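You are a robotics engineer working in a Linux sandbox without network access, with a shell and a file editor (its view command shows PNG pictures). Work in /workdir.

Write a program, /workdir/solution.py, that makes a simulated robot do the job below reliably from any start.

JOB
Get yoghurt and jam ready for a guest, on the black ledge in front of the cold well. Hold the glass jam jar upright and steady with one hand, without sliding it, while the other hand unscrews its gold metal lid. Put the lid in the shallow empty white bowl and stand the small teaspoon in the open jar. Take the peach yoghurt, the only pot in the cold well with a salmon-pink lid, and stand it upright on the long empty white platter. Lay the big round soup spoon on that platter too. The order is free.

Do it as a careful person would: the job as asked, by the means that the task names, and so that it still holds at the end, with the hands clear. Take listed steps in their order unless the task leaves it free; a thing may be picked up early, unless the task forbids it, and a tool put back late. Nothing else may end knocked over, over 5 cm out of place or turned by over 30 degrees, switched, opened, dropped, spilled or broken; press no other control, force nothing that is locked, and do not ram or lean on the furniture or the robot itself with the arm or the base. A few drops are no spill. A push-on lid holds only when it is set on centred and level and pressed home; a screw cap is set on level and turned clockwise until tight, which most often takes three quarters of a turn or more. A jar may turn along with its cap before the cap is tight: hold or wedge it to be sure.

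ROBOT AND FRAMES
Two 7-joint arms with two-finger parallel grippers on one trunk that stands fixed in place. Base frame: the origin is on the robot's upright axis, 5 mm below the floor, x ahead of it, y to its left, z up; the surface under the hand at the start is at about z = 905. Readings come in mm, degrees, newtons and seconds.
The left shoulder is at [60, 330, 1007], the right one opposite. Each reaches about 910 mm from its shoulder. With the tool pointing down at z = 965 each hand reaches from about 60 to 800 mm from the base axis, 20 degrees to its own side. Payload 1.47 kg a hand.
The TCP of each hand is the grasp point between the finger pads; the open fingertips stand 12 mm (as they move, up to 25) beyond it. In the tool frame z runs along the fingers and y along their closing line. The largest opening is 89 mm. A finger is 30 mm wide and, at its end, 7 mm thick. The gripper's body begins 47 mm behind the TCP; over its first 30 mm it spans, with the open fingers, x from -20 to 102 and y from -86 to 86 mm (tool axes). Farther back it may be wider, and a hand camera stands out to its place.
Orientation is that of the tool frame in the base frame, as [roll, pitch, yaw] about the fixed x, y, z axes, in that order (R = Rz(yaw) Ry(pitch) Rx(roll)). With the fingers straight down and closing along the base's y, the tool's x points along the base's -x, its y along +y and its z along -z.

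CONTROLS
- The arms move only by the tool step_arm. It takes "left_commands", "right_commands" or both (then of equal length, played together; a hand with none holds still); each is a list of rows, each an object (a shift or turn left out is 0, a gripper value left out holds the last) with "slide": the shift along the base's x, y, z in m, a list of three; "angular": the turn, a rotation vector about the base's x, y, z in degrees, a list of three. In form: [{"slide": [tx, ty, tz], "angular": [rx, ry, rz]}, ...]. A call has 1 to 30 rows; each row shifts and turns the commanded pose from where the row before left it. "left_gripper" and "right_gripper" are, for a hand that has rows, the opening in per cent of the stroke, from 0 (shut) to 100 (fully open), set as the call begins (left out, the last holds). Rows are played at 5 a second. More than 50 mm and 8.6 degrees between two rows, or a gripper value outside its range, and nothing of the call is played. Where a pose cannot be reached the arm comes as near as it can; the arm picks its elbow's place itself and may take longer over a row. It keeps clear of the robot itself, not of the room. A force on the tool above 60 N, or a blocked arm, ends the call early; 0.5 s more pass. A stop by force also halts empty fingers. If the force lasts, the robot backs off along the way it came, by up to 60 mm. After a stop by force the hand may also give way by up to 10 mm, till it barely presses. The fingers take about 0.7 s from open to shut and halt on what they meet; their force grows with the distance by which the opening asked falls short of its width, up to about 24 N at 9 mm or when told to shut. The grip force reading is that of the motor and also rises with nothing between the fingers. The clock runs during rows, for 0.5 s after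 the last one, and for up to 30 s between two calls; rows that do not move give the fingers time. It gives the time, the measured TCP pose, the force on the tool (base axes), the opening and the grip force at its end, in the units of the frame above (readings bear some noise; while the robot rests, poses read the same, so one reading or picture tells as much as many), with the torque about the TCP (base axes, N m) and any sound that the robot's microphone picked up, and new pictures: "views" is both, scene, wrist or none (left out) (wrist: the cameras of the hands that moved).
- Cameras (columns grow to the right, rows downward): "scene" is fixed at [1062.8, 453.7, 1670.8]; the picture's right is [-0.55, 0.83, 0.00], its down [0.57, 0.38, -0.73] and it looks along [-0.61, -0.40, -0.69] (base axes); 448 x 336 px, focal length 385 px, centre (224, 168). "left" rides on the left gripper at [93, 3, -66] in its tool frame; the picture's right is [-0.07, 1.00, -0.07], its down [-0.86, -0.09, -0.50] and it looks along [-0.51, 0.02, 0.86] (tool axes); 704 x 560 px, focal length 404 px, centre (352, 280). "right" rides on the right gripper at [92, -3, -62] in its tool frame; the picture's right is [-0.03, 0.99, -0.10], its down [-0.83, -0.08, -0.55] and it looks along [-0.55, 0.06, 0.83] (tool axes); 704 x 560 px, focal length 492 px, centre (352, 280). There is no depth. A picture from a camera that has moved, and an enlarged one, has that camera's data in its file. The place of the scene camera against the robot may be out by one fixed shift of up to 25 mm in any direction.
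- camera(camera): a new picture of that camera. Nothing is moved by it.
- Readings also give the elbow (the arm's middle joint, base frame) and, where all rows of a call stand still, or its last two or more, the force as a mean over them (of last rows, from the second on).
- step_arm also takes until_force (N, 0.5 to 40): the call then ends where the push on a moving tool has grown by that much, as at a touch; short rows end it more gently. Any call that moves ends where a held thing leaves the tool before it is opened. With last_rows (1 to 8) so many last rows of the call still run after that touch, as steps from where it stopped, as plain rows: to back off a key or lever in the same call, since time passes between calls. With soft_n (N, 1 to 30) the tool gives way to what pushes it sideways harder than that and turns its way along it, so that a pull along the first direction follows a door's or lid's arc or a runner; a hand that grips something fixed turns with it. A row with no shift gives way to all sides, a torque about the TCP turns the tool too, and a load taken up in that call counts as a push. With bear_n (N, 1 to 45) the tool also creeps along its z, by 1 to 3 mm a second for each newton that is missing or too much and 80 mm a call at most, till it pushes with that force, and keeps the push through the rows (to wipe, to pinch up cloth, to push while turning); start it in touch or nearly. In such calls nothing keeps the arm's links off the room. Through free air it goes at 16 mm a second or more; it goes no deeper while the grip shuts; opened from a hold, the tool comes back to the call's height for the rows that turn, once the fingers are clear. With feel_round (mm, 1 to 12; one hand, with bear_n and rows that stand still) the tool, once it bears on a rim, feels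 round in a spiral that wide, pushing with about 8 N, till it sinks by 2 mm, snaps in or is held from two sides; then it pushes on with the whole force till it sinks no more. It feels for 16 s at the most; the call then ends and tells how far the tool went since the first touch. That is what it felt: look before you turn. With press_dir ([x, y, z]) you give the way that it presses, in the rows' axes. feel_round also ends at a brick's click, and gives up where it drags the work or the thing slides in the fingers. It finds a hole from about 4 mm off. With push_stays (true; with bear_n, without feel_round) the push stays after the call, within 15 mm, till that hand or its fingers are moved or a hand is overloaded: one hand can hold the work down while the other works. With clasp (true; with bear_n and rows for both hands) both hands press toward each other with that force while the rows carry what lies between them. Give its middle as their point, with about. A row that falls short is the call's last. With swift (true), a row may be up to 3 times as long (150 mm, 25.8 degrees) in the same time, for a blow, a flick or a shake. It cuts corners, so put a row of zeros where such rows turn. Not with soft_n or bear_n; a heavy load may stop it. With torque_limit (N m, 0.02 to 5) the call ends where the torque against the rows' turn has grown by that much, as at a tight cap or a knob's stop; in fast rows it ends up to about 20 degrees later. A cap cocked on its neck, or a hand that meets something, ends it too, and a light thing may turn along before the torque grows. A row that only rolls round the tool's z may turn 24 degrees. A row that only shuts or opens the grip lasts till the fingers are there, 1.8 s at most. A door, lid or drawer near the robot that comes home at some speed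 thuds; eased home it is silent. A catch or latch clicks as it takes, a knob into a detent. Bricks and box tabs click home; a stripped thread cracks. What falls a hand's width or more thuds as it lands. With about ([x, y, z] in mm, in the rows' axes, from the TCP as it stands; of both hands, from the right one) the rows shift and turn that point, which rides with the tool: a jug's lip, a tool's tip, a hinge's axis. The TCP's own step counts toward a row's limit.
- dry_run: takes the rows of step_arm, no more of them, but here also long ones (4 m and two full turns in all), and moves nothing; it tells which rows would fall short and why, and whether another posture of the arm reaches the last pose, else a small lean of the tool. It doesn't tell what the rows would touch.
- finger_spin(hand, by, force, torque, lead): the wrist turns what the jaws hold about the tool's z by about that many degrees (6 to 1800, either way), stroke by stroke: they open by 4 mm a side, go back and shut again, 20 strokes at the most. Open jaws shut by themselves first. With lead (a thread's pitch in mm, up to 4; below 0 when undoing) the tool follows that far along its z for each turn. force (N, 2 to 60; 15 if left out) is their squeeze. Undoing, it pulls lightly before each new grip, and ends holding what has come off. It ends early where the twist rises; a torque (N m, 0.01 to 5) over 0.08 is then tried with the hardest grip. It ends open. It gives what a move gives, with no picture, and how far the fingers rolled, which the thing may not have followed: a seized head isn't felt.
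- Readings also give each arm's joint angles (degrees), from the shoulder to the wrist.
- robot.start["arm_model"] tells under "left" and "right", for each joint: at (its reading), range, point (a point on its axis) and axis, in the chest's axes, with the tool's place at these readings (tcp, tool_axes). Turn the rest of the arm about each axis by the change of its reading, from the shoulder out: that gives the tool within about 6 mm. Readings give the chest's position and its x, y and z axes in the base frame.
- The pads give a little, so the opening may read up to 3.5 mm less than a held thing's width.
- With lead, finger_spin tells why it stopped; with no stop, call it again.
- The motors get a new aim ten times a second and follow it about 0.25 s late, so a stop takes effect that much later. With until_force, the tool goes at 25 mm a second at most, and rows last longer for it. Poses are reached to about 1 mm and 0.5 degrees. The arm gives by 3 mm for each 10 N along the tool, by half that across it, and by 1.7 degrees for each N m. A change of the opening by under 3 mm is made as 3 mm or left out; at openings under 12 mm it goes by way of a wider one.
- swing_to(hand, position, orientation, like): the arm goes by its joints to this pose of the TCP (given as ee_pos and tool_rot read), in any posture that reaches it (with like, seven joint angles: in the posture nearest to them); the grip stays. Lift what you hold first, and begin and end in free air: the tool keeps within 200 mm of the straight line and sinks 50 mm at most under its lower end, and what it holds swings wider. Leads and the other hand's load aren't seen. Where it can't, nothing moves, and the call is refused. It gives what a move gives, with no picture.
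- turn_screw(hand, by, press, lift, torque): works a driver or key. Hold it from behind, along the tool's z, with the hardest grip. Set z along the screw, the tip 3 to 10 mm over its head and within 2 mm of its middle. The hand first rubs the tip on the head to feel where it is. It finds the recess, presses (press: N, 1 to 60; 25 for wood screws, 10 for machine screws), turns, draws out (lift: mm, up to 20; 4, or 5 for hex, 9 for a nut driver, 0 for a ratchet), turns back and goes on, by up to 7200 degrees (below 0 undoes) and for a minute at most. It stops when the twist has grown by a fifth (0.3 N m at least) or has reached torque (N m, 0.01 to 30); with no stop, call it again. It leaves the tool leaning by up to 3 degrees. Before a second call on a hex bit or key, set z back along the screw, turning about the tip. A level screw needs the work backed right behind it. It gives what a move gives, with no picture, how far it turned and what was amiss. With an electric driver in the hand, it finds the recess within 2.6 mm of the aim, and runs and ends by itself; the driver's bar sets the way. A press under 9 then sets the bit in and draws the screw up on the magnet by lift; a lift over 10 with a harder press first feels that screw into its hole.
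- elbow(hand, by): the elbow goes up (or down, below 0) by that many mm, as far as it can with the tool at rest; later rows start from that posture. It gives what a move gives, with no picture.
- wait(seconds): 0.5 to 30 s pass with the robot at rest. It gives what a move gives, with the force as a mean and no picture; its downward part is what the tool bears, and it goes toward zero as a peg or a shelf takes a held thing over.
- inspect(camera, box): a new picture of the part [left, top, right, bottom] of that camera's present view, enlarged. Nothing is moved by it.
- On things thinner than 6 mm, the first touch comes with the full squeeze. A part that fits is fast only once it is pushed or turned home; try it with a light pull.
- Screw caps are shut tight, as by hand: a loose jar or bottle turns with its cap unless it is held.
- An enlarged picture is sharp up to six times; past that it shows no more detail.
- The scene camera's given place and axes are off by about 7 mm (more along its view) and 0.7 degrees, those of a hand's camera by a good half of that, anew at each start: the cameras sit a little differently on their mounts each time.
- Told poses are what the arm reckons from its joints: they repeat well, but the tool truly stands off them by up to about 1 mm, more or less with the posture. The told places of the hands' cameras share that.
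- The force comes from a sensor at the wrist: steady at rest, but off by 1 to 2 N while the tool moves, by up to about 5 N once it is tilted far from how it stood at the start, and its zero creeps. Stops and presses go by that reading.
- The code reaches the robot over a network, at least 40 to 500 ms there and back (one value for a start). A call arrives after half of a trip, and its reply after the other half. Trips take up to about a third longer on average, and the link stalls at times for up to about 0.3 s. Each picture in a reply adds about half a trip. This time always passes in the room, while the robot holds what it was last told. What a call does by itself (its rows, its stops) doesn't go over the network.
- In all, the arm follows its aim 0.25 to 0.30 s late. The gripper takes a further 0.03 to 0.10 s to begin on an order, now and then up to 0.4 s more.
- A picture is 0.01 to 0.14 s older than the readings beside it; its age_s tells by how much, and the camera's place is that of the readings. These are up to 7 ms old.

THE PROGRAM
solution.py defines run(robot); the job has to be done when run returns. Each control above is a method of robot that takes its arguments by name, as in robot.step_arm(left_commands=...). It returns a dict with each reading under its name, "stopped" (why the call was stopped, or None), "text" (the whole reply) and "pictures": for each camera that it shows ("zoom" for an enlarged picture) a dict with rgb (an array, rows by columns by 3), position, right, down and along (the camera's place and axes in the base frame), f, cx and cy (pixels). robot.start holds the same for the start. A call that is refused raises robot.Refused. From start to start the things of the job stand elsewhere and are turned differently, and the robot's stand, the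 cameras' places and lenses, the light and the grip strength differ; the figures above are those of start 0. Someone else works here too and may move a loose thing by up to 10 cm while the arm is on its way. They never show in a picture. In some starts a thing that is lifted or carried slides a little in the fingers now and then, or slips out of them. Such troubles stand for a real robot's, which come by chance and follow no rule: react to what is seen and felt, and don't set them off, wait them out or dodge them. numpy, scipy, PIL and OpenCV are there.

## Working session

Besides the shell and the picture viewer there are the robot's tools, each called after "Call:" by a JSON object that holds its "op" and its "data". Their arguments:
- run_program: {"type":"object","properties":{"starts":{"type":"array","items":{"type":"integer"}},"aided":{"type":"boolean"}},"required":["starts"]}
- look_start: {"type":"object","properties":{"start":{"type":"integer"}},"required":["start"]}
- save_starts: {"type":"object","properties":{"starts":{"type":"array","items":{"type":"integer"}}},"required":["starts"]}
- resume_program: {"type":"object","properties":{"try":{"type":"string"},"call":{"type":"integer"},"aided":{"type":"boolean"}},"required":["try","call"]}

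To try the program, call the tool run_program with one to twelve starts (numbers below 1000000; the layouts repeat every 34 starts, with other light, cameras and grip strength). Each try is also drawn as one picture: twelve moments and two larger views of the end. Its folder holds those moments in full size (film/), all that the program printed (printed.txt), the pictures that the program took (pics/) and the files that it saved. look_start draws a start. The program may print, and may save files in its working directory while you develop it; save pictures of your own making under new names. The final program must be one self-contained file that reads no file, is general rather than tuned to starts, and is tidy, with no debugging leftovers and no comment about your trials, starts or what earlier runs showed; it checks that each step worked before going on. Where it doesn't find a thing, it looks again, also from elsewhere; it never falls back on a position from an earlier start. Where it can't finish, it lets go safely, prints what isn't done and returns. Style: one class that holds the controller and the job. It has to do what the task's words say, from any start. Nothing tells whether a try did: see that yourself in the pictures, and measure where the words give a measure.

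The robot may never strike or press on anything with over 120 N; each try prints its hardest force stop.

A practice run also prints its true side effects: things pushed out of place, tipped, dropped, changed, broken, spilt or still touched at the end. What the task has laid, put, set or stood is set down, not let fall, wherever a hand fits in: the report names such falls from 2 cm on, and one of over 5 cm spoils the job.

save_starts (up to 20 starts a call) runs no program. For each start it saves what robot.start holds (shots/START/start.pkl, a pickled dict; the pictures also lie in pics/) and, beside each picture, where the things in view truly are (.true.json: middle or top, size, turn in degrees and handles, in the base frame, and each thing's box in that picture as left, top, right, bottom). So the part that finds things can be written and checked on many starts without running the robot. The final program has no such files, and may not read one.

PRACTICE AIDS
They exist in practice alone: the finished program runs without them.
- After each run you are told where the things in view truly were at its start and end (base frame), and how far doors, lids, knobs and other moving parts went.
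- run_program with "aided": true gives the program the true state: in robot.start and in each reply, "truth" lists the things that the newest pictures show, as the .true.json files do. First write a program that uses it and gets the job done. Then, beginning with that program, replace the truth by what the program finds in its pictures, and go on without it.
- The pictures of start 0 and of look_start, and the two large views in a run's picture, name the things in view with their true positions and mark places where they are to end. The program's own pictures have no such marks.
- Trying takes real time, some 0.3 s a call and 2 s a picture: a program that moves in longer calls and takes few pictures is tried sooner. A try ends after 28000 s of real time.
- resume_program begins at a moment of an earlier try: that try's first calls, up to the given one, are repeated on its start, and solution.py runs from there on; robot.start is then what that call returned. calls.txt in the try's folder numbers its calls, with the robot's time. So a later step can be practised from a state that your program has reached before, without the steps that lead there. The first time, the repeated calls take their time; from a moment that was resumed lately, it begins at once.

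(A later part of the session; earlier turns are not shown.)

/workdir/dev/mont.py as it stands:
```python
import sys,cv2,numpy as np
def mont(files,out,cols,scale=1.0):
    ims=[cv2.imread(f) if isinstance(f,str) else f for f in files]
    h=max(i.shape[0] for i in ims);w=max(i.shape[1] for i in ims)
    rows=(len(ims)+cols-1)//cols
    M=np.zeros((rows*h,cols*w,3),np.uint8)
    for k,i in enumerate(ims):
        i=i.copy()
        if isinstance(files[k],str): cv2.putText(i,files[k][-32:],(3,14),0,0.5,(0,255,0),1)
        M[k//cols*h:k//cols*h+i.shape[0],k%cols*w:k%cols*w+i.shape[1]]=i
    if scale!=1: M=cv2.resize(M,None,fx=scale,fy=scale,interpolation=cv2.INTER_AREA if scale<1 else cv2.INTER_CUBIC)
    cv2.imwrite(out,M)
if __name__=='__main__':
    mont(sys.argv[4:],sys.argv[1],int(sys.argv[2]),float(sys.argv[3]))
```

Call:
{"op": "run_program", "data": {"starts": [218,219,220,221,222,223,224,225,226,227,228,229]}}

```text
start 218: the program ran to its end; ended at 1050 s after 611 calls; force stops 0; side effects: jam was pushed out of place; picture: runs/045_start218/film.png
truly, at the start (base frame, mm): apricot jam jar middle [426.0, 191.0, 946.0], turned -175.0 degrees; lid middle [426.0, 191.0, 995.0], turned -97.0 degrees; spare bowl top [468.0, -332.0, 900.0], turned 62.0 degrees; teaspoon middle [320.0, -271.0, 902.0], turned -120.0 degrees; jam top [426.0, 191.0, 898.0], turned -175.0 degrees; peach yoghurt pot middle [702.0, -317.0, 797.0], turned -23.0 degrees; spare platter middle [525.0, 412.0, 905.0], turned -99.0 degrees; soup spoon middle [344.0, 256.0, 904.0], turned -90.0 degrees; spare bowl middle [468.0, -332.0, 919.0], turned 62.0 degrees; fridge switch middle [278.0, -101.0, 787.0], turned to 10.0 degrees (shut -10.0, open 10.0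); cold well thermostat middle [307.0, 333.0, 785.0], turned to -25.0 degrees (shut -75.0, open 75.0); foil lid middle [610.0, -69.0, 822.0], its own corners [[582.0, -71.0, 824.0], [617.0, -98.0, 831.0], [639.0, -67.0, 820.0], [604.0, -42.0, 814.0]], 100% lying open
truly, at the end (base frame, mm): apricot jam jar middle [338.0, 254.0, 946.0], turned -174.0 degrees; lid middle [468.0, -330.0, 907.0], turned 83.0 degrees; spare bowl top [468.0, -331.0, 900.0], turned 62.0 degrees; teaspoon middle [346.0, 258.0, 965.0], turned -104.0 degrees; peach yoghurt pot middle [514.0, 321.0, 931.0], turned -37.0 degrees; spare platter middle [526.0, 411.0, 905.0], turned -98.0 degrees; soup spoon middle [519.0, 450.0, 908.0], turned -84.0 degrees; spare bowl middle [468.0, -331.0, 919.0], turned 62.0 degrees; foil lid middle [513.0, 319.0, 965.0], its own corners [[478.0, 316.0, 965.0], [519.0, 285.0, 965.0], [550.0, 326.0, 965.0], [509.0, 357.0, 965.0]], 100% lying open; side plate middle [485.0, 805.0, 935.0], turned -100.0 degrees; side plate middle [485.0, 805.0, 929.0], turned -105.0 degrees; kitchen scale middle [585.0, -562.0, 903.0], turned -107.0 degrees; side plate middle [485.0, 805.0, 923.0], turned -93.0 degrees; side plate middle [485.0, 805.0, 917.0], turned -92.0 degrees; side plate middle [485.0, 805.0, 911.0], turned -99.0 degrees; side plate middle [485.0, 805.0, 904.0], turned -113.0 degrees
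truly, parts that move: fridge switch turns from -10 (shut) to 10 (open) degrees: 10 at the start, 10 to 10 on the way, 10 at the end; cold well thermostat turns from -75 (shut) to 75 (open) degrees: -25 at the start, -25 to -25 on the way, -25 at the end; kitchen scale tare button slides from 0 (shut) to 2 (open) mm: -0 at the start, -0 to -0 on the way, -0 at the end; cooling switch turns from -10 (shut) to 10 (open) degrees: 10 at the start, 10 to 10 on the way, 10 at the end; fridge thermostat turns from -75 (shut) to 75 (open) degrees: -25 at the start, -25 to -25 on the way, -25 at the end; canopy light switch turns from -10 (shut) to 10 (open) degrees: 10 at the start, 10 to 10 on the way, 10 at the end
the teaspoon didn't get to the jar
the teaspoon slipped out of the right hand
the right hand met something on its way to the jar
the jar isn't where it was
the jar isn't where it was
the jar isn't where it was
all is served

start 219: the program ran to its end; ended at 455 s after 312 calls; force stops 0; side effects: none; picture: runs/045_start219/film.png
truly, at the start (base frame, mm): apricot jam jar middle [438.0, -217.0, 951.0], turned 49.0 degrees; lid middle [438.0, -217.0, 999.0], turned 73.0 degrees; spare bowl top [430.0, -467.0, 906.0], turned 88.0 degrees; teaspoon middle [577.0, -369.0, 907.0], turned -110.0 degrees; jam top [438.0, -217.0, 904.0], turned 49.0 degrees; peach yoghurt pot middle [782.0, -270.0, 803.0], turned -16.0 degrees; spare platter middle [533.0, 92.0, 910.0], turned 93.0 degrees; soup spoon middle [378.0, -2.0, 909.0], turned -90.0 degrees; spare bowl middle [430.0, -467.0, 924.0], turned 88.0 degrees; fridge thermostat middle [331.0, -190.0, 790.0], turned to -25.0 degrees (shut -75.0, open 75.0); fridge switch middle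 [335.0, -105.0, 792.0], turned to 10.0 degrees (shut -10.0, open 10.0)
truly, at the end (base frame, mm): apricot jam jar middle [438.0, -219.0, 951.0], turned 49.0 degrees; lid middle [432.0, -467.0, 913.0], turned 34.0 degrees; spare bowl top [431.0, -467.0, 906.0], turned 88.0 degrees; jam top [438.0, -219.0, 904.0], turned 49.0 degrees; peach yoghurt pot middle [539.0, 1.0, 937.0], turned 0.0 degrees; spare platter middle [533.0, 92.0, 910.0], turned 93.0 degrees; soup spoon middle [515.0, 126.0, 913.0], turned -87.0 degrees; spare bowl middle [431.0, -467.0, 924.0], turned 88.0 degrees
truly, parts that move: fridge thermostat turns from -75 (shut) to 75 (open) degrees: -25 at the start, -25 to -25 on the way, -25 at the end; fridge switch turns from -10 (shut) to 10 (open) degrees: 10 at the start, 10 to 10 on the way, 10 at the end; kitchen scale tare button slides from 0 (shut) to 2 (open) mm: -0 at the start, -0 to -0 on the way, -0 at the end; glass cupboard drawer slides from 0 (shut) to 475 (open) mm: 0 at the start, 0 to 0 on the way, 0 at the end
all is served

start 220: the program ran to its end; ended at 586 s after 373 calls; force stops 0; side effects: none; picture: runs/045_start220/film.png
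truly, at the start (base frame, mm): apricot jam jar middle [388.0, -251.0, 958.0], turned 62.0 degrees; lid middle [388.0, -251.0, 1007.0], turned 127.0 degrees; spare bowl top [451.0, -515.0, 913.0], turned -83.0 degrees; teaspoon middle [375.0, -385.0, 914.0], turned -5.0 degrees; jam top [388.0, -251.0, 911.0], turned 62.0 degrees; peach yoghurt pot middle [724.0, -346.0, 810.0], turned -23.0 degrees; spare platter middle [481.0, -15.0, 917.0], turned -95.0 degrees; soup spoon middle [336.0, -83.0, 916.0], turned 94.0 degrees; spare bowl middle [451.0, -515.0, 932.0], turned -83.0 degrees; fridge switch middle [300.0, -129.0, 800.0], turned to 10.0 degrees (shut -10.0, open 10.0); fridge thermostat middle [285.0, -213.0, 797.0], turned to -25.0 degrees (shut -75.0, open 75.0)
truly, at the end (base frame, mm): apricot jam jar middle [388.0, -251.0, 958.0], turned 62.0 degrees; lid middle [450.0, -517.0, 920.0], turned 7.0 degrees; spare bowl top [451.0, -516.0, 913.0], turned -82.0 degrees; teaspoon middle [390.0, -235.0, 980.0], turned -97.0 degrees; jam top [388.0, -251.0, 911.0], turned 62.0 degrees; peach yoghurt pot middle [474.0, -106.0, 944.0], turned -7.0 degrees; spare platter middle [481.0, -15.0, 917.0], turned -95.0 degrees; soup spoon middle [469.0, 20.0, 920.0], turned 85.0 degrees; spare bowl middle [451.0, -516.0, 932.0], turned -82.0 degrees
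truly, parts that move: fridge switch turns from -10 (shut) to 10 (open) degrees: 10 at the start, 10 to 10 on the way, 10 at the end; fridge thermostat turns from -75 (shut) to 75 (open) degrees: -25 at the start, -25 to -25 on the way, -25 at the end; glass cupboard drawer slides from 0 (shut) to 475 (open) mm: 0 at the start, 0 to 0 on the way, 0 at the end; kitchen scale tare button slides from 0 (shut) to 2 (open) mm: -0 at the start, -0 to -0 on the way, -0 at the end
the soup spoon isn't where it was
the soup spoon didn't get to the platter
the soup spoon slipped out of the right hand
all is served

start 221: the program ran to its end; ended at 454 s after 308 calls; force stops 0; side effects: none; picture: runs/045_start221/film.png
truly, at the start (base frame, mm): apricot jam jar middle [520.0, -142.0, 958.0], turned -78.0 degrees; lid middle [520.0, -142.0, 1006.0], turned -13.0 degrees; spare bowl top [352.0, -502.0, 912.0], turned -113.0 degrees; teaspoon middle [366.0, -324.0, 913.0], turned 85.0 degrees; jam top [520.0, -142.0, 910.0], turned -78.0 degrees; peach yoghurt pot middle [703.0, -277.0, 809.0], turned -19.0 degrees; spare platter middle [454.0, 174.0, 917.0], turned 96.0 degrees; soup spoon middle [317.0, 49.0, 915.0], turned -101.0 degrees; spare bowl middle [352.0, -502.0, 931.0], turned -113.0 degrees; fridge thermostat middle [256.0, -176.0, 796.0], turned to -25.0 degrees (shut -75.0, open 75.0); foil lid middle [614.0, 6.0, 838.0], its own corners [[590.0, 5.0, 822.0], [605.0, -11.0, 862.0], [639.0, 7.0, 853.0], [623.0, 23.0, 815.0]], 64% lying open; foil lid middle [614.0, 36.0, 832.0], its own corners [[593.0, 56.0, 825.0], [599.0, 11.0, 822.0], [634.0, 17.0, 838.0], [627.0, 60.0, 841.0]], 100% lying open; foil lid middle [594.0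, -36.0, 834.0], its own corners [[566.0, -40.0, 835.0], [603.0, -64.0, 843.0], [622.0, -32.0, 832.0], [586.0, -9.0, 826.0]], 100% lying open; cream cheese portion middle [617.0, 0.0, 833.0], turned -44.0 degrees; foil lid middle [624.0, -33.0, 834.0], its own corners [[613.0, -48.0, 856.0], [637.0, -11.0, 851.0], [635.0, -19.0, 812.0], [611.0, -55.0, 819.0]], 21% lying open; cream cheese portion middle [631.0, -38.0, 834.0], turned 57.0 degrees
truly, at the end (base frame, mm): apricot jam jar middle [520.0, -144.0, 958.0], turned -80.0 degrees; lid middle [354.0, -501.0, 919.0], turned -131.0 degrees; spare bowl top [353.0, -502.0, 912.0], turned -114.0 degrees; jam top [520.0, -144.0, 910.0], turned -80.0 degrees; peach yoghurt pot middle [465.0, 84.0, 943.0], turned -4.0 degrees; spare platter middle [454.0, 174.0, 917.0], turned 96.0 degrees; soup spoon middle [435.0, 204.0, 919.0], turned -99.0 degrees; spare bowl middle [353.0, -502.0, 931.0], turned -114.0 degrees; side plate middle [408.0, 827.0, 947.0], turned -96.0 degrees; side plate middle [408.0, 828.0, 941.0], turned -101.0 degrees; side plate middle [408.0, 827.0, 935.0], turned -89.0 degrees; kitchen scale tare button middle [560.0, -614.0, 925.0], slid to -0.0 (shut 0.0, open 2.0); side plate middle [408.0, 828.0, 928.0], turned -88.0 degrees; side plate middle [408.0, 828.0, 922.0], turned -95.0 degrees; side plate middle [408.0, 827.0, 916.0], turned -109.0 degrees; kitchen scale middle [594.0, -518.0, 915.0], turned -52.0 degrees
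truly, parts that move: fridge thermostat turns from -75 (shut) to 75 (open) degrees: -25 at the start, -25 to -25 on the way, -25 at the end; kitchen scale tare button slides from 0 (shut) to 2 (open) mm: -0 at the start, -0 to -0 on the way, -0 at the end
all is served

start 222: the program ran to its end; ended at 591 s after 310 calls; force stops 0; side effects: none; picture: runs/045_start222/film.png
truly, at the start (base frame, mm): apricot jam jar middle [463.0, -167.0, 948.0], turned 119.0 degrees; lid middle [463.0, -167.0, 996.0], turned 121.0 degrees; spare bowl top [317.0, -562.0, 903.0], turned 17.0 degrees; teaspoon middle [447.0, -341.0, 904.0], turned 73.0 degrees; jam top [463.0, -167.0, 901.0], turned 119.0 degrees; peach yoghurt pot middle [683.0, -337.0, 800.0], turned -22.0 degrees; spare platter middle [420.0, 267.0, 907.0], turned -75.0 degrees; soup spoon middle [343.0, -61.0, 906.0], turned -89.0 degrees; spare bowl middle [317.0, -562.0, 922.0], turned 17.0 degrees; kitchen scale tare button middle [497.0, -636.0, 916.0], slid to -0.0 (shut 0.0, open 2.0); kitchen scale middle [598.0, -617.0, 906.0], turned -112.0 degrees; cereal bowl middle [508.0, -808.0, 929.0], turned -51.0 degrees
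truly, at the end (base frame, mm): apricot jam jar middle [463.0, -167.0, 948.0], turned 119.0 degrees; lid middle [314.0, -561.0, 910.0], turned 77.0 degrees; spare bowl top [317.0, -561.0, 903.0], turned 16.0 degrees; teaspoon middle [463.0, -166.0, 964.0], turned -96.0 degrees; jam top [463.0, -167.0, 901.0], turned 119.0 degrees; peach yoghurt pot middle [443.0, 179.0, 934.0], turned -67.0 degrees; spare platter middle [420.0, 267.0, 907.0], turned -75.0 degrees; soup spoon middle [396.0, 298.0, 910.0], turned -89.0 degrees; spare bowl middle [317.0, -561.0, 922.0], turned 16.0 degrees; kitchen scale tare button middle [497.0, -636.0, 916.0], slid to -0.0 (shut 0.0, open 2.0); side plate middle [445.0, 782.0, 938.0], turned -99.0 degrees; side plate middle [445.0, 782.0, 931.0], turned -104.0 degrees; side plate middle [445.0, 782.0, 925.0], turned -92.0 degrees; side plate middle [445.0, 782.0, 919.0], turned -91.0 degrees; side plate middle [445.0, 782.0, 913.0], turned -98.0 degrees; side plate middle [445.0, 782.0, 907.0], turned -112.0 degrees
truly, parts that move: kitchen scale tare button slides from 0 (shut) to 2 (open) mm: -0 at the start, -0 to -0 on the way, -0 at the end; cold well thermostat turns from -75 (shut) to 75 (open) degrees: -25 at the start, -25 to -25 on the way, -25 at the end
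all is served

start 223: the program ran to its end; ended at 518 s after 340 calls; force stops 0; side effects: none; picture: runs/045_start223/film.png
truly, at the start (base frame, mm): apricot jam jar middle [387.0, -129.0, 942.0], turned 165.0 degrees; lid middle [387.0, -129.0, 991.0], turned -117.0 degrees; spare bowl top [381.0, -488.0, 897.0], turned 5.0 degrees; teaspoon middle [429.0, -235.0, 898.0], turned 175.0 degrees; peach yoghurt pot middle [689.0, -301.0, 794.0], turned -22.0 degrees; spare platter middle [445.0, 114.0, 901.0], turned -94.0 degrees; soup spoon middle [293.0, 73.0, 900.0], turned 93.0 degrees; spare bowl middle [381.0, -488.0, 916.0], turned 5.0 degrees; fridge switch middle [261.0, -92.0, 784.0], turned to 10.0 degrees (shut -10.0, open 10.0); fridge thermostat middle [248.0, -177.0, 781.0], turned to -25.0 degrees (shut -75.0, open 75.0)
truly, at the end (base frame, mm): apricot jam jar middle [383.0, -124.0, 942.0], turned 164.0 degrees; lid middle [382.0, -487.0, 904.0], turned 123.0 degrees; spare bowl top [382.0, -487.0, 897.0], turned 5.0 degrees; teaspoon middle [381.0, -127.0, 958.0], turned 119.0 degrees; jam top [383.0, -124.0, 895.0], turned 164.0 degrees; peach yoghurt pot middle [439.0, 22.0, 928.0], turned -22.0 degrees; spare platter middle [445.0, 114.0, 901.0], turned -94.0 degrees; soup spoon middle [433.0, 149.0, 904.0], turned 102.0 degrees; spare bowl middle [382.0, -487.0, 916.0], turned 5.0 degrees
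truly, parts that move: fridge switch turns from -10 (shut) to 10 (open) degrees: 10 at the start, 10 to 10 on the way, 10 at the end; fridge thermostat turns from -75 (shut) to 75 (open) degrees: -25 at the start, -25 to -25 on the way, -25 at the end; kitchen scale tare button slides from 0 (shut) to 2 (open) mm: -0 at the start, -0 to -0 on the way, -0 at the end; glass cupboard drawer slides from 0 (shut) to 475 (open) mm: 0 at the start, 0 to 0 on the way, 0 at the end
the teaspoon didn't get to the jar
the teaspoon slipped out of the right hand
all is served

start 224: the program ran to its end; ended at 509 s after 323 calls; force stops 0; side effects: none; picture: runs/045_start224/film.png
truly, at the start (base frame, mm): apricot jam jar middle [544.0, -41.0, 942.0], turned 82.0 degrees; lid middle [544.0, -41.0, 990.0], turned 82.0 degrees; spare bowl top [445.0, -177.0, 897.0], turned 89.0 degrees; teaspoon middle [460.0, 65.0, 898.0], turned -89.0 degrees; jam top [544.0, -41.0, 895.0], turned 82.0 degrees; peach yoghurt pot middle [711.0, -346.0, 794.0], turned -25.0 degrees; spare platter middle [516.0, 314.0, 901.0], turned -97.0 degrees; soup spoon middle [384.0, 291.0, 900.0], turned -106.0 degrees; spare bowl middle [445.0, -177.0, 916.0], turned 89.0 degrees; fridge switch middle [294.0, -115.0, 783.0], turned to 10.0 degrees (shut -10.0, open 10.0); cold well thermostat middle [337.0, 318.0, 781.0], turned to -25.0 degrees (shut -75.0, open 75.0); fridge thermostat middle [277.0, -199.0, 781.0], turned to -25.0 degrees (shut -75.0, open 75.0); cooling switch middle [354.0, 401.0, 783.0], turned to 10.0 degrees (shut -10.0, open 10.0); foil lid middle [628.0, -95.0, 818.0], its own corners [[599.0, -95.0, 820.0], [633.0, -124.0, 827.0], [656.0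, -94.0, 816.0], [622.0, -67.0, 810.0]], 100% lying open
truly, at the end (base frame, mm): apricot jam jar middle [544.0, -41.0, 942.0], turned 81.0 degrees; lid middle [445.0, -177.0, 904.0], turned 41.0 degrees; spare bowl top [445.0, -177.0, 897.0], turned 89.0 degrees; teaspoon middle [556.0, -42.0, 962.0], turned 170.0 degrees; peach yoghurt pot middle [505.0, 221.0, 928.0], turned -8.0 degrees; spare platter middle [516.0, 314.0, 901.0], turned -97.0 degrees; soup spoon middle [505.0, 350.0, 904.0], turned -97.0 degrees; side plate middle [499.0, 722.0, 932.0], turned -110.0 degrees; side plate middle [499.0, 723.0, 925.0], turned -115.0 degrees; side plate middle [499.0, 723.0, 919.0], turned -104.0 degrees; side plate middle [499.0, 723.0, 913.0], turned -103.0 degrees; side plate middle [499.0, 723.0, 907.0], turned -109.0 degrees; side plate middle [499.0, 723.0, 901.0], turned -123.0 degrees; kitchen scale middle [610.0, -645.0, 900.0], turned -95.0 degrees; cereal bowl middle [563.0, -791.0, 926.0], turned -97.0 degrees
truly, parts that move: fridge switch turns from -10 (shut) to 10 (open) degrees: 10 at the start, 10 to 10 on the way, 10 at the end; cold well thermostat turns from -75 (shut) to 75 (open) degrees: -25 at the start, -25 to -25 on the way, -25 at the end; fridge thermostat turns from -75 (shut) to 75 (open) degrees: -25 at the start, -25 to -25 on the way, -25 at the end; cooling switch turns from -10 (shut) to 10 (open) degrees: 10 at the start, 10 to 10 on the way, 10 at the end; kitchen scale tare button slides from 0 (shut) to 2 (open) mm: -0 at the start, -0 to -0 on the way, -0 at the end
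all is served

start 225: the program ran to its end; ended at 551 s after 367 calls; force stops 0; side effects: none; picture: runs/045_start225/film.png
truly, at the start (base frame, mm): apricot jam jar middle [589.0, -171.0, 961.0], turned 170.0 degrees; lid middle [589.0, -171.0, 1010.0], turned -124.0 degrees; spare bowl top [536.0, -412.0, 915.0], turned -81.0 degrees; teaspoon middle [457.0, -212.0, 916.0], turned 161.0 degrees; jam top [589.0, -171.0, 913.0], turned 170.0 degrees; peach yoghurt pot middle [794.0, -171.0, 812.0], turned -13.0 degrees; spare platter middle [518.0, 314.0, 920.0], turned -83.0 degrees; soup spoon middle [417.0, -60.0, 919.0], turned 174.0 degrees; spare bowl middle [536.0, -412.0, 934.0], turned -81.0 degrees; fridge thermostat middle [339.0, -118.0, 799.0], turned to -25.0 degrees (shut -75.0, open 75.0); fridge switch middle [338.0, -33.0, 802.0], turned to 10.0 degrees (shut -10.0, open 10.0)
truly, at the end (base frame, mm): apricot jam jar middle [590.0, -171.0, 961.0], turned 171.0 degrees; lid middle [537.0, -410.0, 922.0], turned 115.0 degrees; teaspoon middle [595.0, -160.0, 981.0], turned -112.0 degrees; jam top [590.0, -171.0, 913.0], turned 171.0 degrees; peach yoghurt pot middle [529.0, 222.0, 946.0], turned -13.0 degrees; spare platter middle [518.0, 314.0, 920.0], turned -83.0 degrees; soup spoon middle [498.0, 346.0, 923.0], turned 114.0 degrees; spare bowl middle [537.0, -410.0, 934.0], turned -81.0 degrees
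truly, parts that move: fridge thermostat turns from -75 (shut) to 75 (open) degrees: -25 at the start, -25 to -25 on the way, -25 at the end; fridge switch turns from -10 (shut) to 10 (open) degrees: 10 at the start, 10 to 10 on the way, 10 at the end; kitchen scale tare button slides from 0 (shut) to 2 (open) mm: -0 at the start, -0 to -0 on the way, -0 at the end; glass cupboard drawer slides from 0 (shut) to 475 (open) mm: 0 at the start, 0 to 0 on the way, 0 at the end; cooling switch turns from -10 (shut) to 10 (open) degrees: 10 at the start, 10 to 10 on the way, 10 at the end; cold well thermostat turns from -75 (shut) to 75 (open) degrees: -25 at the start, -25 to -25 on the way, -25 at the end
the soup spoon isn't where it was
all is served

start 226: the program ran to its end; ended at 598 s after 384 calls; force stops 0; side effects: none; picture: runs/045_start226/film.png
truly, at the start (base frame, mm): apricot jam jar middle [465.0, -173.0, 942.0], turned -179.0 degrees; lid middle [465.0, -173.0, 990.0], turned -179.0 degrees; spare bowl top [411.0, -343.0, 897.0], turned 156.0 degrees; teaspoon middle [473.0, -54.0, 898.0], turned -180.0 degrees; jam top [465.0, -173.0, 895.0], turned -179.0 degrees; peach yoghurt pot middle [717.0, -307.0, 794.0], turned -17.0 degrees; spare platter middle [440.0, 304.0, 901.0], turned -89.0 degrees; soup spoon middle [306.0, 252.0, 900.0], turned -95.0 degrees; spare bowl middle [411.0, -343.0, 916.0], turned 156.0 degrees; fridge switch middle [274.0, -132.0, 783.0], turned to 10.0 degrees (shut -10.0, open 10.0); fridge thermostat middle [268.0, -217.0, 781.0], turned to -25.0 degrees (shut -75.0, open 75.0)
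truly, at the end (base frame, mm): apricot jam jar middle [465.0, -173.0, 942.0], turned -179.0 degrees; lid middle [410.0, -342.0, 904.0], turned 141.0 degrees; spare bowl top [410.0, -342.0, 897.0], turned 156.0 degrees; teaspoon middle [466.0, -172.0, 957.0], turned -82.0 degrees; jam top [465.0, -173.0, 895.0], turned -179.0 degrees; peach yoghurt pot middle [441.0, 213.0, 928.0], turned 13.0 degrees; spare platter middle [440.0, 304.0, 901.0], turned -89.0 degrees; soup spoon middle [424.0, 339.0, 904.0], turned -90.0 degrees; side plate middle [395.0, 790.0, 932.0], turned -94.0 degrees; side plate middle [395.0, 790.0, 925.0], turned -99.0 degrees; side plate middle [395.0, 790.0, 919.0], turned -87.0 degrees; spare bowl middle [410.0, -342.0, 916.0], turned 156.0 degrees; side plate middle [395.0, 790.0, 913.0], turned -87.0 degrees; side plate middle [395.0, 790.0, 907.0], turned -93.0 degrees; side plate middle [395.0, 790.0, 901.0], turned -107.0 degrees; kitchen scale middle [612.0, -574.0, 900.0], turned -79.0 degrees
truly, parts that move: fridge switch turns from -10 (shut) to 10 (open) degrees: 10 at the start, 10 to 10 on the way, 10 at the end; fridge thermostat turns from -75 (shut) to 75 (open) degrees: -25 at the start, -25 to -25 on the way, -25 at the end; kitchen scale tare button slides from 0 (shut) to 2 (open) mm: -0 at the start, -0 to -0 on the way, -0 at the end; cold well thermostat turns from -75 (shut) to 75 (open) degrees: -25 at the start, -25 to -25 on the way, -25 at the end
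the teaspoon didn't get to the jar
the teaspoon slipped out of the right hand
all is served

start 227: the program ran to its end; ended at 543 s after 370 calls; force stops 0; side effects: none; picture: runs/045_start227/film.png
truly, at the start (base frame, mm): apricot jam jar middle [371.0, 214.0, 951.0], turned -120.0 degrees; lid middle [371.0, 214.0, 1000.0], turned -87.0 degrees; spare bowl top [546.0, -266.0, 906.0], turned -4.0 degrees; teaspoon middle [423.0, 43.0, 907.0], turned 118.0 degrees; jam top [371.0, 214.0, 904.0], turned -120.0 degrees; peach yoghurt pot middle [789.0, -175.0, 803.0], turned -15.0 degrees; spare platter middle [486.0, 446.0, 910.0], turned -87.0 degrees; soup spoon middle [356.0, 386.0, 909.0], turned -99.0 degrees; fridge switch middle [339.0, -18.0, 792.0], turned to 10.0 degrees (shut -10.0, open 10.0); cold well thermostat middle [309.0, 416.0, 790.0], turned to -25.0 degrees (shut -75.0, open 75.0); fridge thermostat middle [336.0, -103.0, 790.0], turned to -25.0 degrees (shut -75.0, open 75.0); cooling switch middle [312.0, 501.0, 792.0], turned to 10.0 degrees (shut -10.0, open 10.0); spare bowl middle [546.0, -266.0, 925.0], turned -4.0 degrees; canopy light switch middle [308.0, 576.0, 792.0], turned to 10.0 degrees (shut -10.0, open 10.0)
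truly, at the end (base frame, mm): apricot jam jar middle [371.0, 214.0, 951.0], turned -120.0 degrees; teaspoon middle [372.0, 213.0, 967.0], turned 114.0 degrees; jam top [371.0, 214.0, 904.0], turned -120.0 degrees; peach yoghurt pot middle [491.0, 355.0, 937.0], turned -14.0 degrees; spare platter middle [486.0, 446.0, 910.0], turned -87.0 degrees; soup spoon middle [469.0, 481.0, 913.0], turned -102.0 degrees; foil lid middle [491.0, 352.0, 970.0], its own corners [[460.0, 336.0, 970.0], [510.0, 323.0, 970.0], [523.0, 373.0, 970.0], [473.0, 386.0, 970.0]], 100% lying open; canopy light switch middle [308.0, 576.0, 792.0], turned to 10.0 degrees (shut -10.0, open 10.0); cooling switch middle [312.0, 501.0, 792.0], turned to 10.0 degrees (shut -10.0, open 10.0); cold well thermostat middle [309.0, 416.0, 790.0], turned to -25.0 degrees (shut -75.0, open 75.0); side plate middle [365.0, 917.0, 941.0], turned -92.0 degrees
truly, parts that move: fridge switch turns from -10 (shut) to 10 (open) degrees: 10 at the start, 10 to 10 on the way, 10 at the end; cold well thermostat turns from -75 (shut) to 75 (open) degrees: -25 at the start, -25 to -25 on the way, -25 at the end; fridge thermostat turns from -75 (shut) to 75 (open) degrees: -25 at the start, -25 to -25 on the way, -25 at the end; cooling switch turns from -10 (shut) to 10 (open) degrees: 10 at the start, 10 to 10 on the way, 10 at the end; canopy light switch turns from -10 (shut) to 10 (open) degrees: 10 at the start, 10 to 10 on the way, 10 at the end; kitchen scale tare button slides from 0 (shut) to 2 (open) mm: -0 at the start, -0 to -0 on the way, -0 at the end; glass cupboard drawer slides from 0 (shut) to 475 (open) mm: 0 at the start, 0 to 0 on the way, 0 at the end
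all is served

start 228: the program ran to its end; ended at 480 s after 324 calls; force stops 0; side effects: none; picture: runs/045_start228/film.png
truly, at the start (base frame, mm): apricot jam jar middle [419.0, -118.0, 952.0], turned 0.0 degrees; lid middle [419.0, -118.0, 1000.0], turned 0.0 degrees; spare bowl top [390.0, -427.0, 907.0], turned 120.0 degrees; teaspoon middle [322.0, -133.0, 908.0], turned -97.0 degrees; jam top [419.0, -118.0, 905.0], turned 0.0 degrees; peach yoghurt pot middle [728.0, -250.0, 804.0], turned -20.0 degrees; spare platter middle [506.0, 333.0, 911.0], turned 82.0 degrees; soup spoon middle [389.0, 61.0, 910.0], turned 47.0 degrees; spare bowl middle [390.0, -427.0, 926.0], turned 120.0 degrees; fridge thermostat middle [284.0, -140.0, 791.0], turned to -25.0 degrees (shut -75.0, open 75.0); fridge switch middle [294.0, -55.0, 793.0], turned to 10.0 degrees (shut -10.0, open 10.0)
truly, at the end (base frame, mm): apricot jam jar middle [417.0, -118.0, 952.0], turned 0.0 degrees; lid middle [389.0, -429.0, 914.0], turned -41.0 degrees; spare bowl top [389.0, -428.0, 907.0], turned 120.0 degrees; jam top [417.0, -118.0, 905.0], turned 0.0 degrees; peach yoghurt pot middle [493.0, 242.0, 938.0], turned -6.0 degrees; spare platter middle [506.0, 333.0, 911.0], turned 82.0 degrees; soup spoon middle [496.0, 371.0, 914.0], turned 67.0 degrees; spare bowl middle [389.0, -428.0, 926.0], turned 120.0 degrees; cereal bowl middle [558.0, -688.0, 932.0], turned -140.0 degrees; foil lid middle [493.0, 240.0, 971.0], its own corners [[464.0, 219.0, 971.0], [516.0, 214.0, 971.0], [521.0, 265.0, 971.0], [470.0, 270.0, 971.0]], 100% lying open
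truly, parts that move: fridge thermostat turns from -75 (shut) to 75 (open) degrees: -25 at the start, -25 to -25 on the way, -25 at the end; fridge switch turns from -10 (shut) to 10 (open) degrees: 10 at the start, 10 to 10 on the way, 10 at the end; kitchen scale tare button slides from 0 (shut) to 2 (open) mm: -0 at the start, -0 to -0 on the way, -0 at the end; cold well thermostat turns from -75 (shut) to 75 (open) degrees: -25 at the start, -25 to -25 on the way, -25 at the end; glass cupboard drawer slides from 0 (shut) to 475 (open) mm: 0 at the start, 0 to 0 on the way, 0 at the end
all is served

start 229: the program ran to its end; ended at 603 s after 314 calls; force stops 0; side effects: none; picture: runs/045_start229/film.png
truly, at the start (base frame, mm): apricot jam jar middle [488.0, -280.0, 952.0], turned -133.0 degrees; lid middle [488.0, -280.0, 1000.0], turned -133.0 degrees; spare bowl top [517.0, -450.0, 906.0], turned -157.0 degrees; teaspoon middle [371.0, -235.0, 907.0], turned 94.0 degrees; jam top [488.0, -280.0, 904.0], turned -133.0 degrees; peach yoghurt pot middle [786.0, -271.0, 803.0], turned -19.0 degrees; spare platter middle [536.0, 27.0, 911.0], turned -92.0 degrees; soup spoon middle [380.0, 179.0, 909.0], turned -90.0 degrees; spare bowl middle [517.0, -450.0, 925.0], turned -157.0 degrees; kitchen scale tare button middle [670.0, -475.0, 919.0], slid to -0.0 (shut 0.0, open 2.0); kitchen scale middle [765.0, -511.0, 909.0], turned -144.0 degrees; fridge switch middle [347.0, -87.0, 793.0], turned to 10.0 degrees (shut -10.0, open 10.0); fridge thermostat middle [339.0, -172.0, 790.0], turned to -25.0 degrees (shut -75.0, open 75.0); cereal bowl middle [638.0, -733.0, 936.0], turned -123.0 degrees
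truly, at the end (base frame, mm): apricot jam jar middle [489.0, -280.0, 952.0], turned -133.0 degrees; lid middle [517.0, -450.0, 913.0], turned -171.0 degrees; spare bowl top [517.0, -450.0, 906.0], turned -158.0 degrees; jam top [489.0, -280.0, 904.0], turned -133.0 degrees; peach yoghurt pot middle [532.0, -69.0, 937.0], turned -4.0 degrees; spare platter middle [536.0, 27.0, 911.0], turned -92.0 degrees; soup spoon middle [523.0, 62.0, 913.0], turned -92.0 degrees; spare bowl middle [517.0, -450.0, 925.0], turned -158.0 degrees
truly, parts that move: kitchen scale tare button slides from 0 (shut) to 2 (open) mm: -0 at the start, -0 to -0 on the way, -0 at the end; fridge switch turns from -10 (shut) to 10 (open) degrees: 10 at the start, 10 to 10 on the way, 10 at the end; fridge thermostat turns from -75 (shut) to 75 (open) degrees: -25 at the start, -25 to -25 on the way, -25 at the end; glass cupboard drawer slides from 0 (shut) to 475 (open) mm: 0 at the start, 0 to 0 on the way, 0 at the end
all is served
```

```bash
cd /workdir; R=runs/045_start218; ls $R/pics/*.png | xargs -n1 basename | sort -n | tail -n +30 | tr '\n' ' ' | sed 's/.png//g'; echo; awk '$1>=262 && $1<=520 {printf "%s%s ", ($4=="camera"? $1 ":" : ""), substr($4,1,2)}' $R/calls.txt; echo; python3 dev/mont.py /tmp/m.png 6 0.4 $(ls $R/pics/*.png | sort -t/ -k4 -n | tail -n +33 | head -30)
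```

```text
252_right 266_left 270_left 278_left 284_left 289_left 298_right 307_right 314_left 325_right 330_right 336_right 343_right 351_right 358_left 364_left 371_left 376_left 381_left 389_left 394_left 401_left 406_left 411_left 415_left 422_left 428_left 434_left 439_left 444_left 449_left 456_left 461_left 467_left 484_right 489_right 494_right 504_left 509_left 514_left 521_left 527_left 531_left 537_left 542_left 546_left 551_left 560_left 568_right 574_right 581_right 598_left 603_left 607_left 614_left 619_left 623_left 634_right 639_right 644_right 653_left 658_left 663_left 
st st wa 265:ca st st sw sw sw wa 272:ca dr st st sw sw sw sw sw wa 282:ca sw sw sw wa 287:ca sw sw sw sw wa 293:ca sw sw sw st wa 299:ca st st st st st st wa 307:ca st st sw sw sw wa 314:ca dr st st wa 319:ca st st st sw sw wa 326:ca sw sw sw wa 331:ca sw sw wa 335:ca sw sw sw sw sw sw wa 343:ca dr st st wa 348:ca st st st st wa 354:ca st sw sw wa 359:ca sw sw sw wa 364:ca sw sw wa 368:ca sw sw sw sw sw wa 375:ca dr st st wa 380:ca st st st st wa 386:ca st sw sw wa 391:ca sw sw sw wa 396:ca sw sw wa 400:ca sw sw sw sw sw wa 407:ca dr st st wa 412:ca st st st st wa 418:ca st st st st sw sw sw sw sw sw sw sw sw sw wa 434:ca sw sw sw wa 439:ca sw sw sw wa 444:ca sw sw sw st sw sw sw wa 453:ca sw sw sw wa 458:ca sw sw sw wa 463:ca sw sw sw sw sw wa 470:ca sw sw sw wa 475:ca sw sw wa 479:ca sw sw sw sw wa 485:ca sw sw sw wa 490:ca sw sw wa 494:ca sw sw st wa 499:ca st st st st st st wa 507:ca st st sw sw sw sw wa 515:ca dr st st st wa 
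```

View /tmp/m.png

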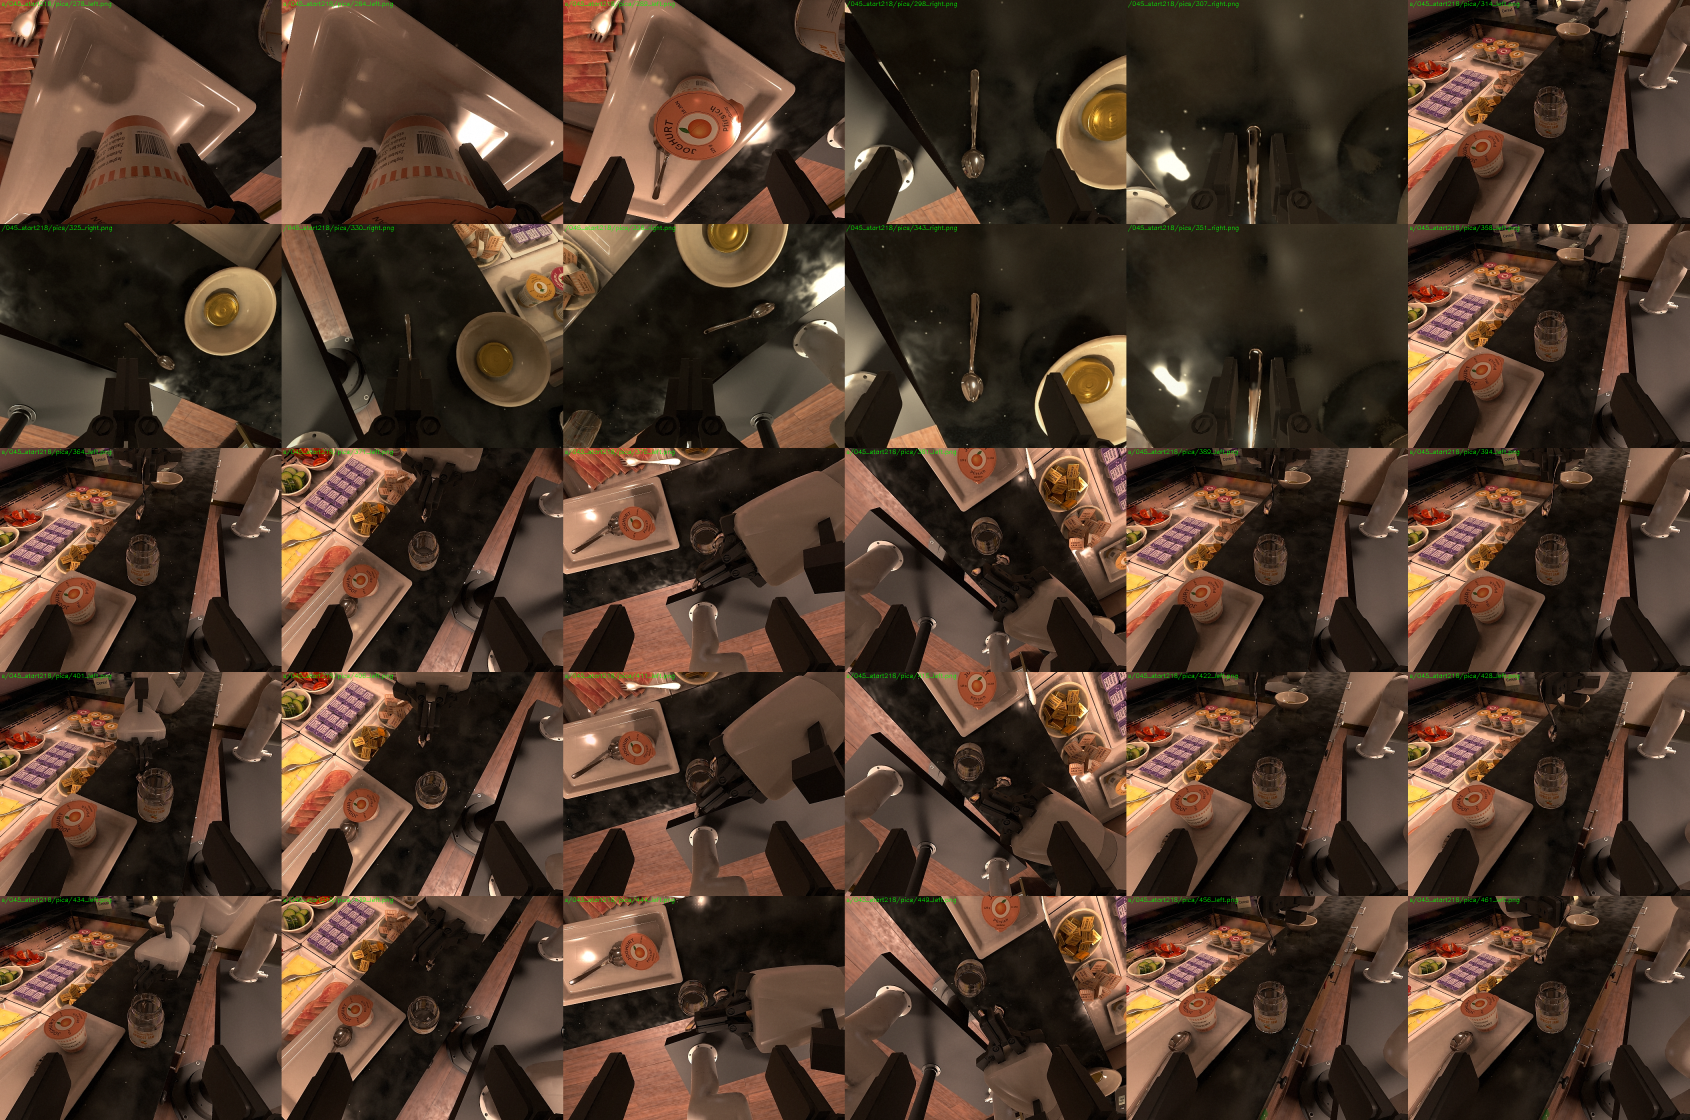

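```bash
cd /workdir && python3 - <<'EOF'
import cv2,numpy as np
R='runs/045_start218/pics/'
ims=[]
for n in (364,371,381,394,401,428,434,461,467,581):
    import glob
    im=cv2.imread(glob.glob(R+f'{n}_*.png')[0])
    y0=150 if n==381 else 0
    c=im[y0:y0+380,240:490]
    c=(255*(cv2.resize(c,None,fx=1.35,fy=1.35,interpolation=cv2.INTER_CUBIC)/255)**0.55).astype(np.uint8)
    cv2.putText(c,str(n),(3,16),0,0.6,(0,255,0),2);ims.append(c)
cv2.imwrite('/tmp/m.png',np.vstack([np.hstack(ims[:5]),np.hstack(ims[5:])]))
EOF
```

```text
(no output)
```

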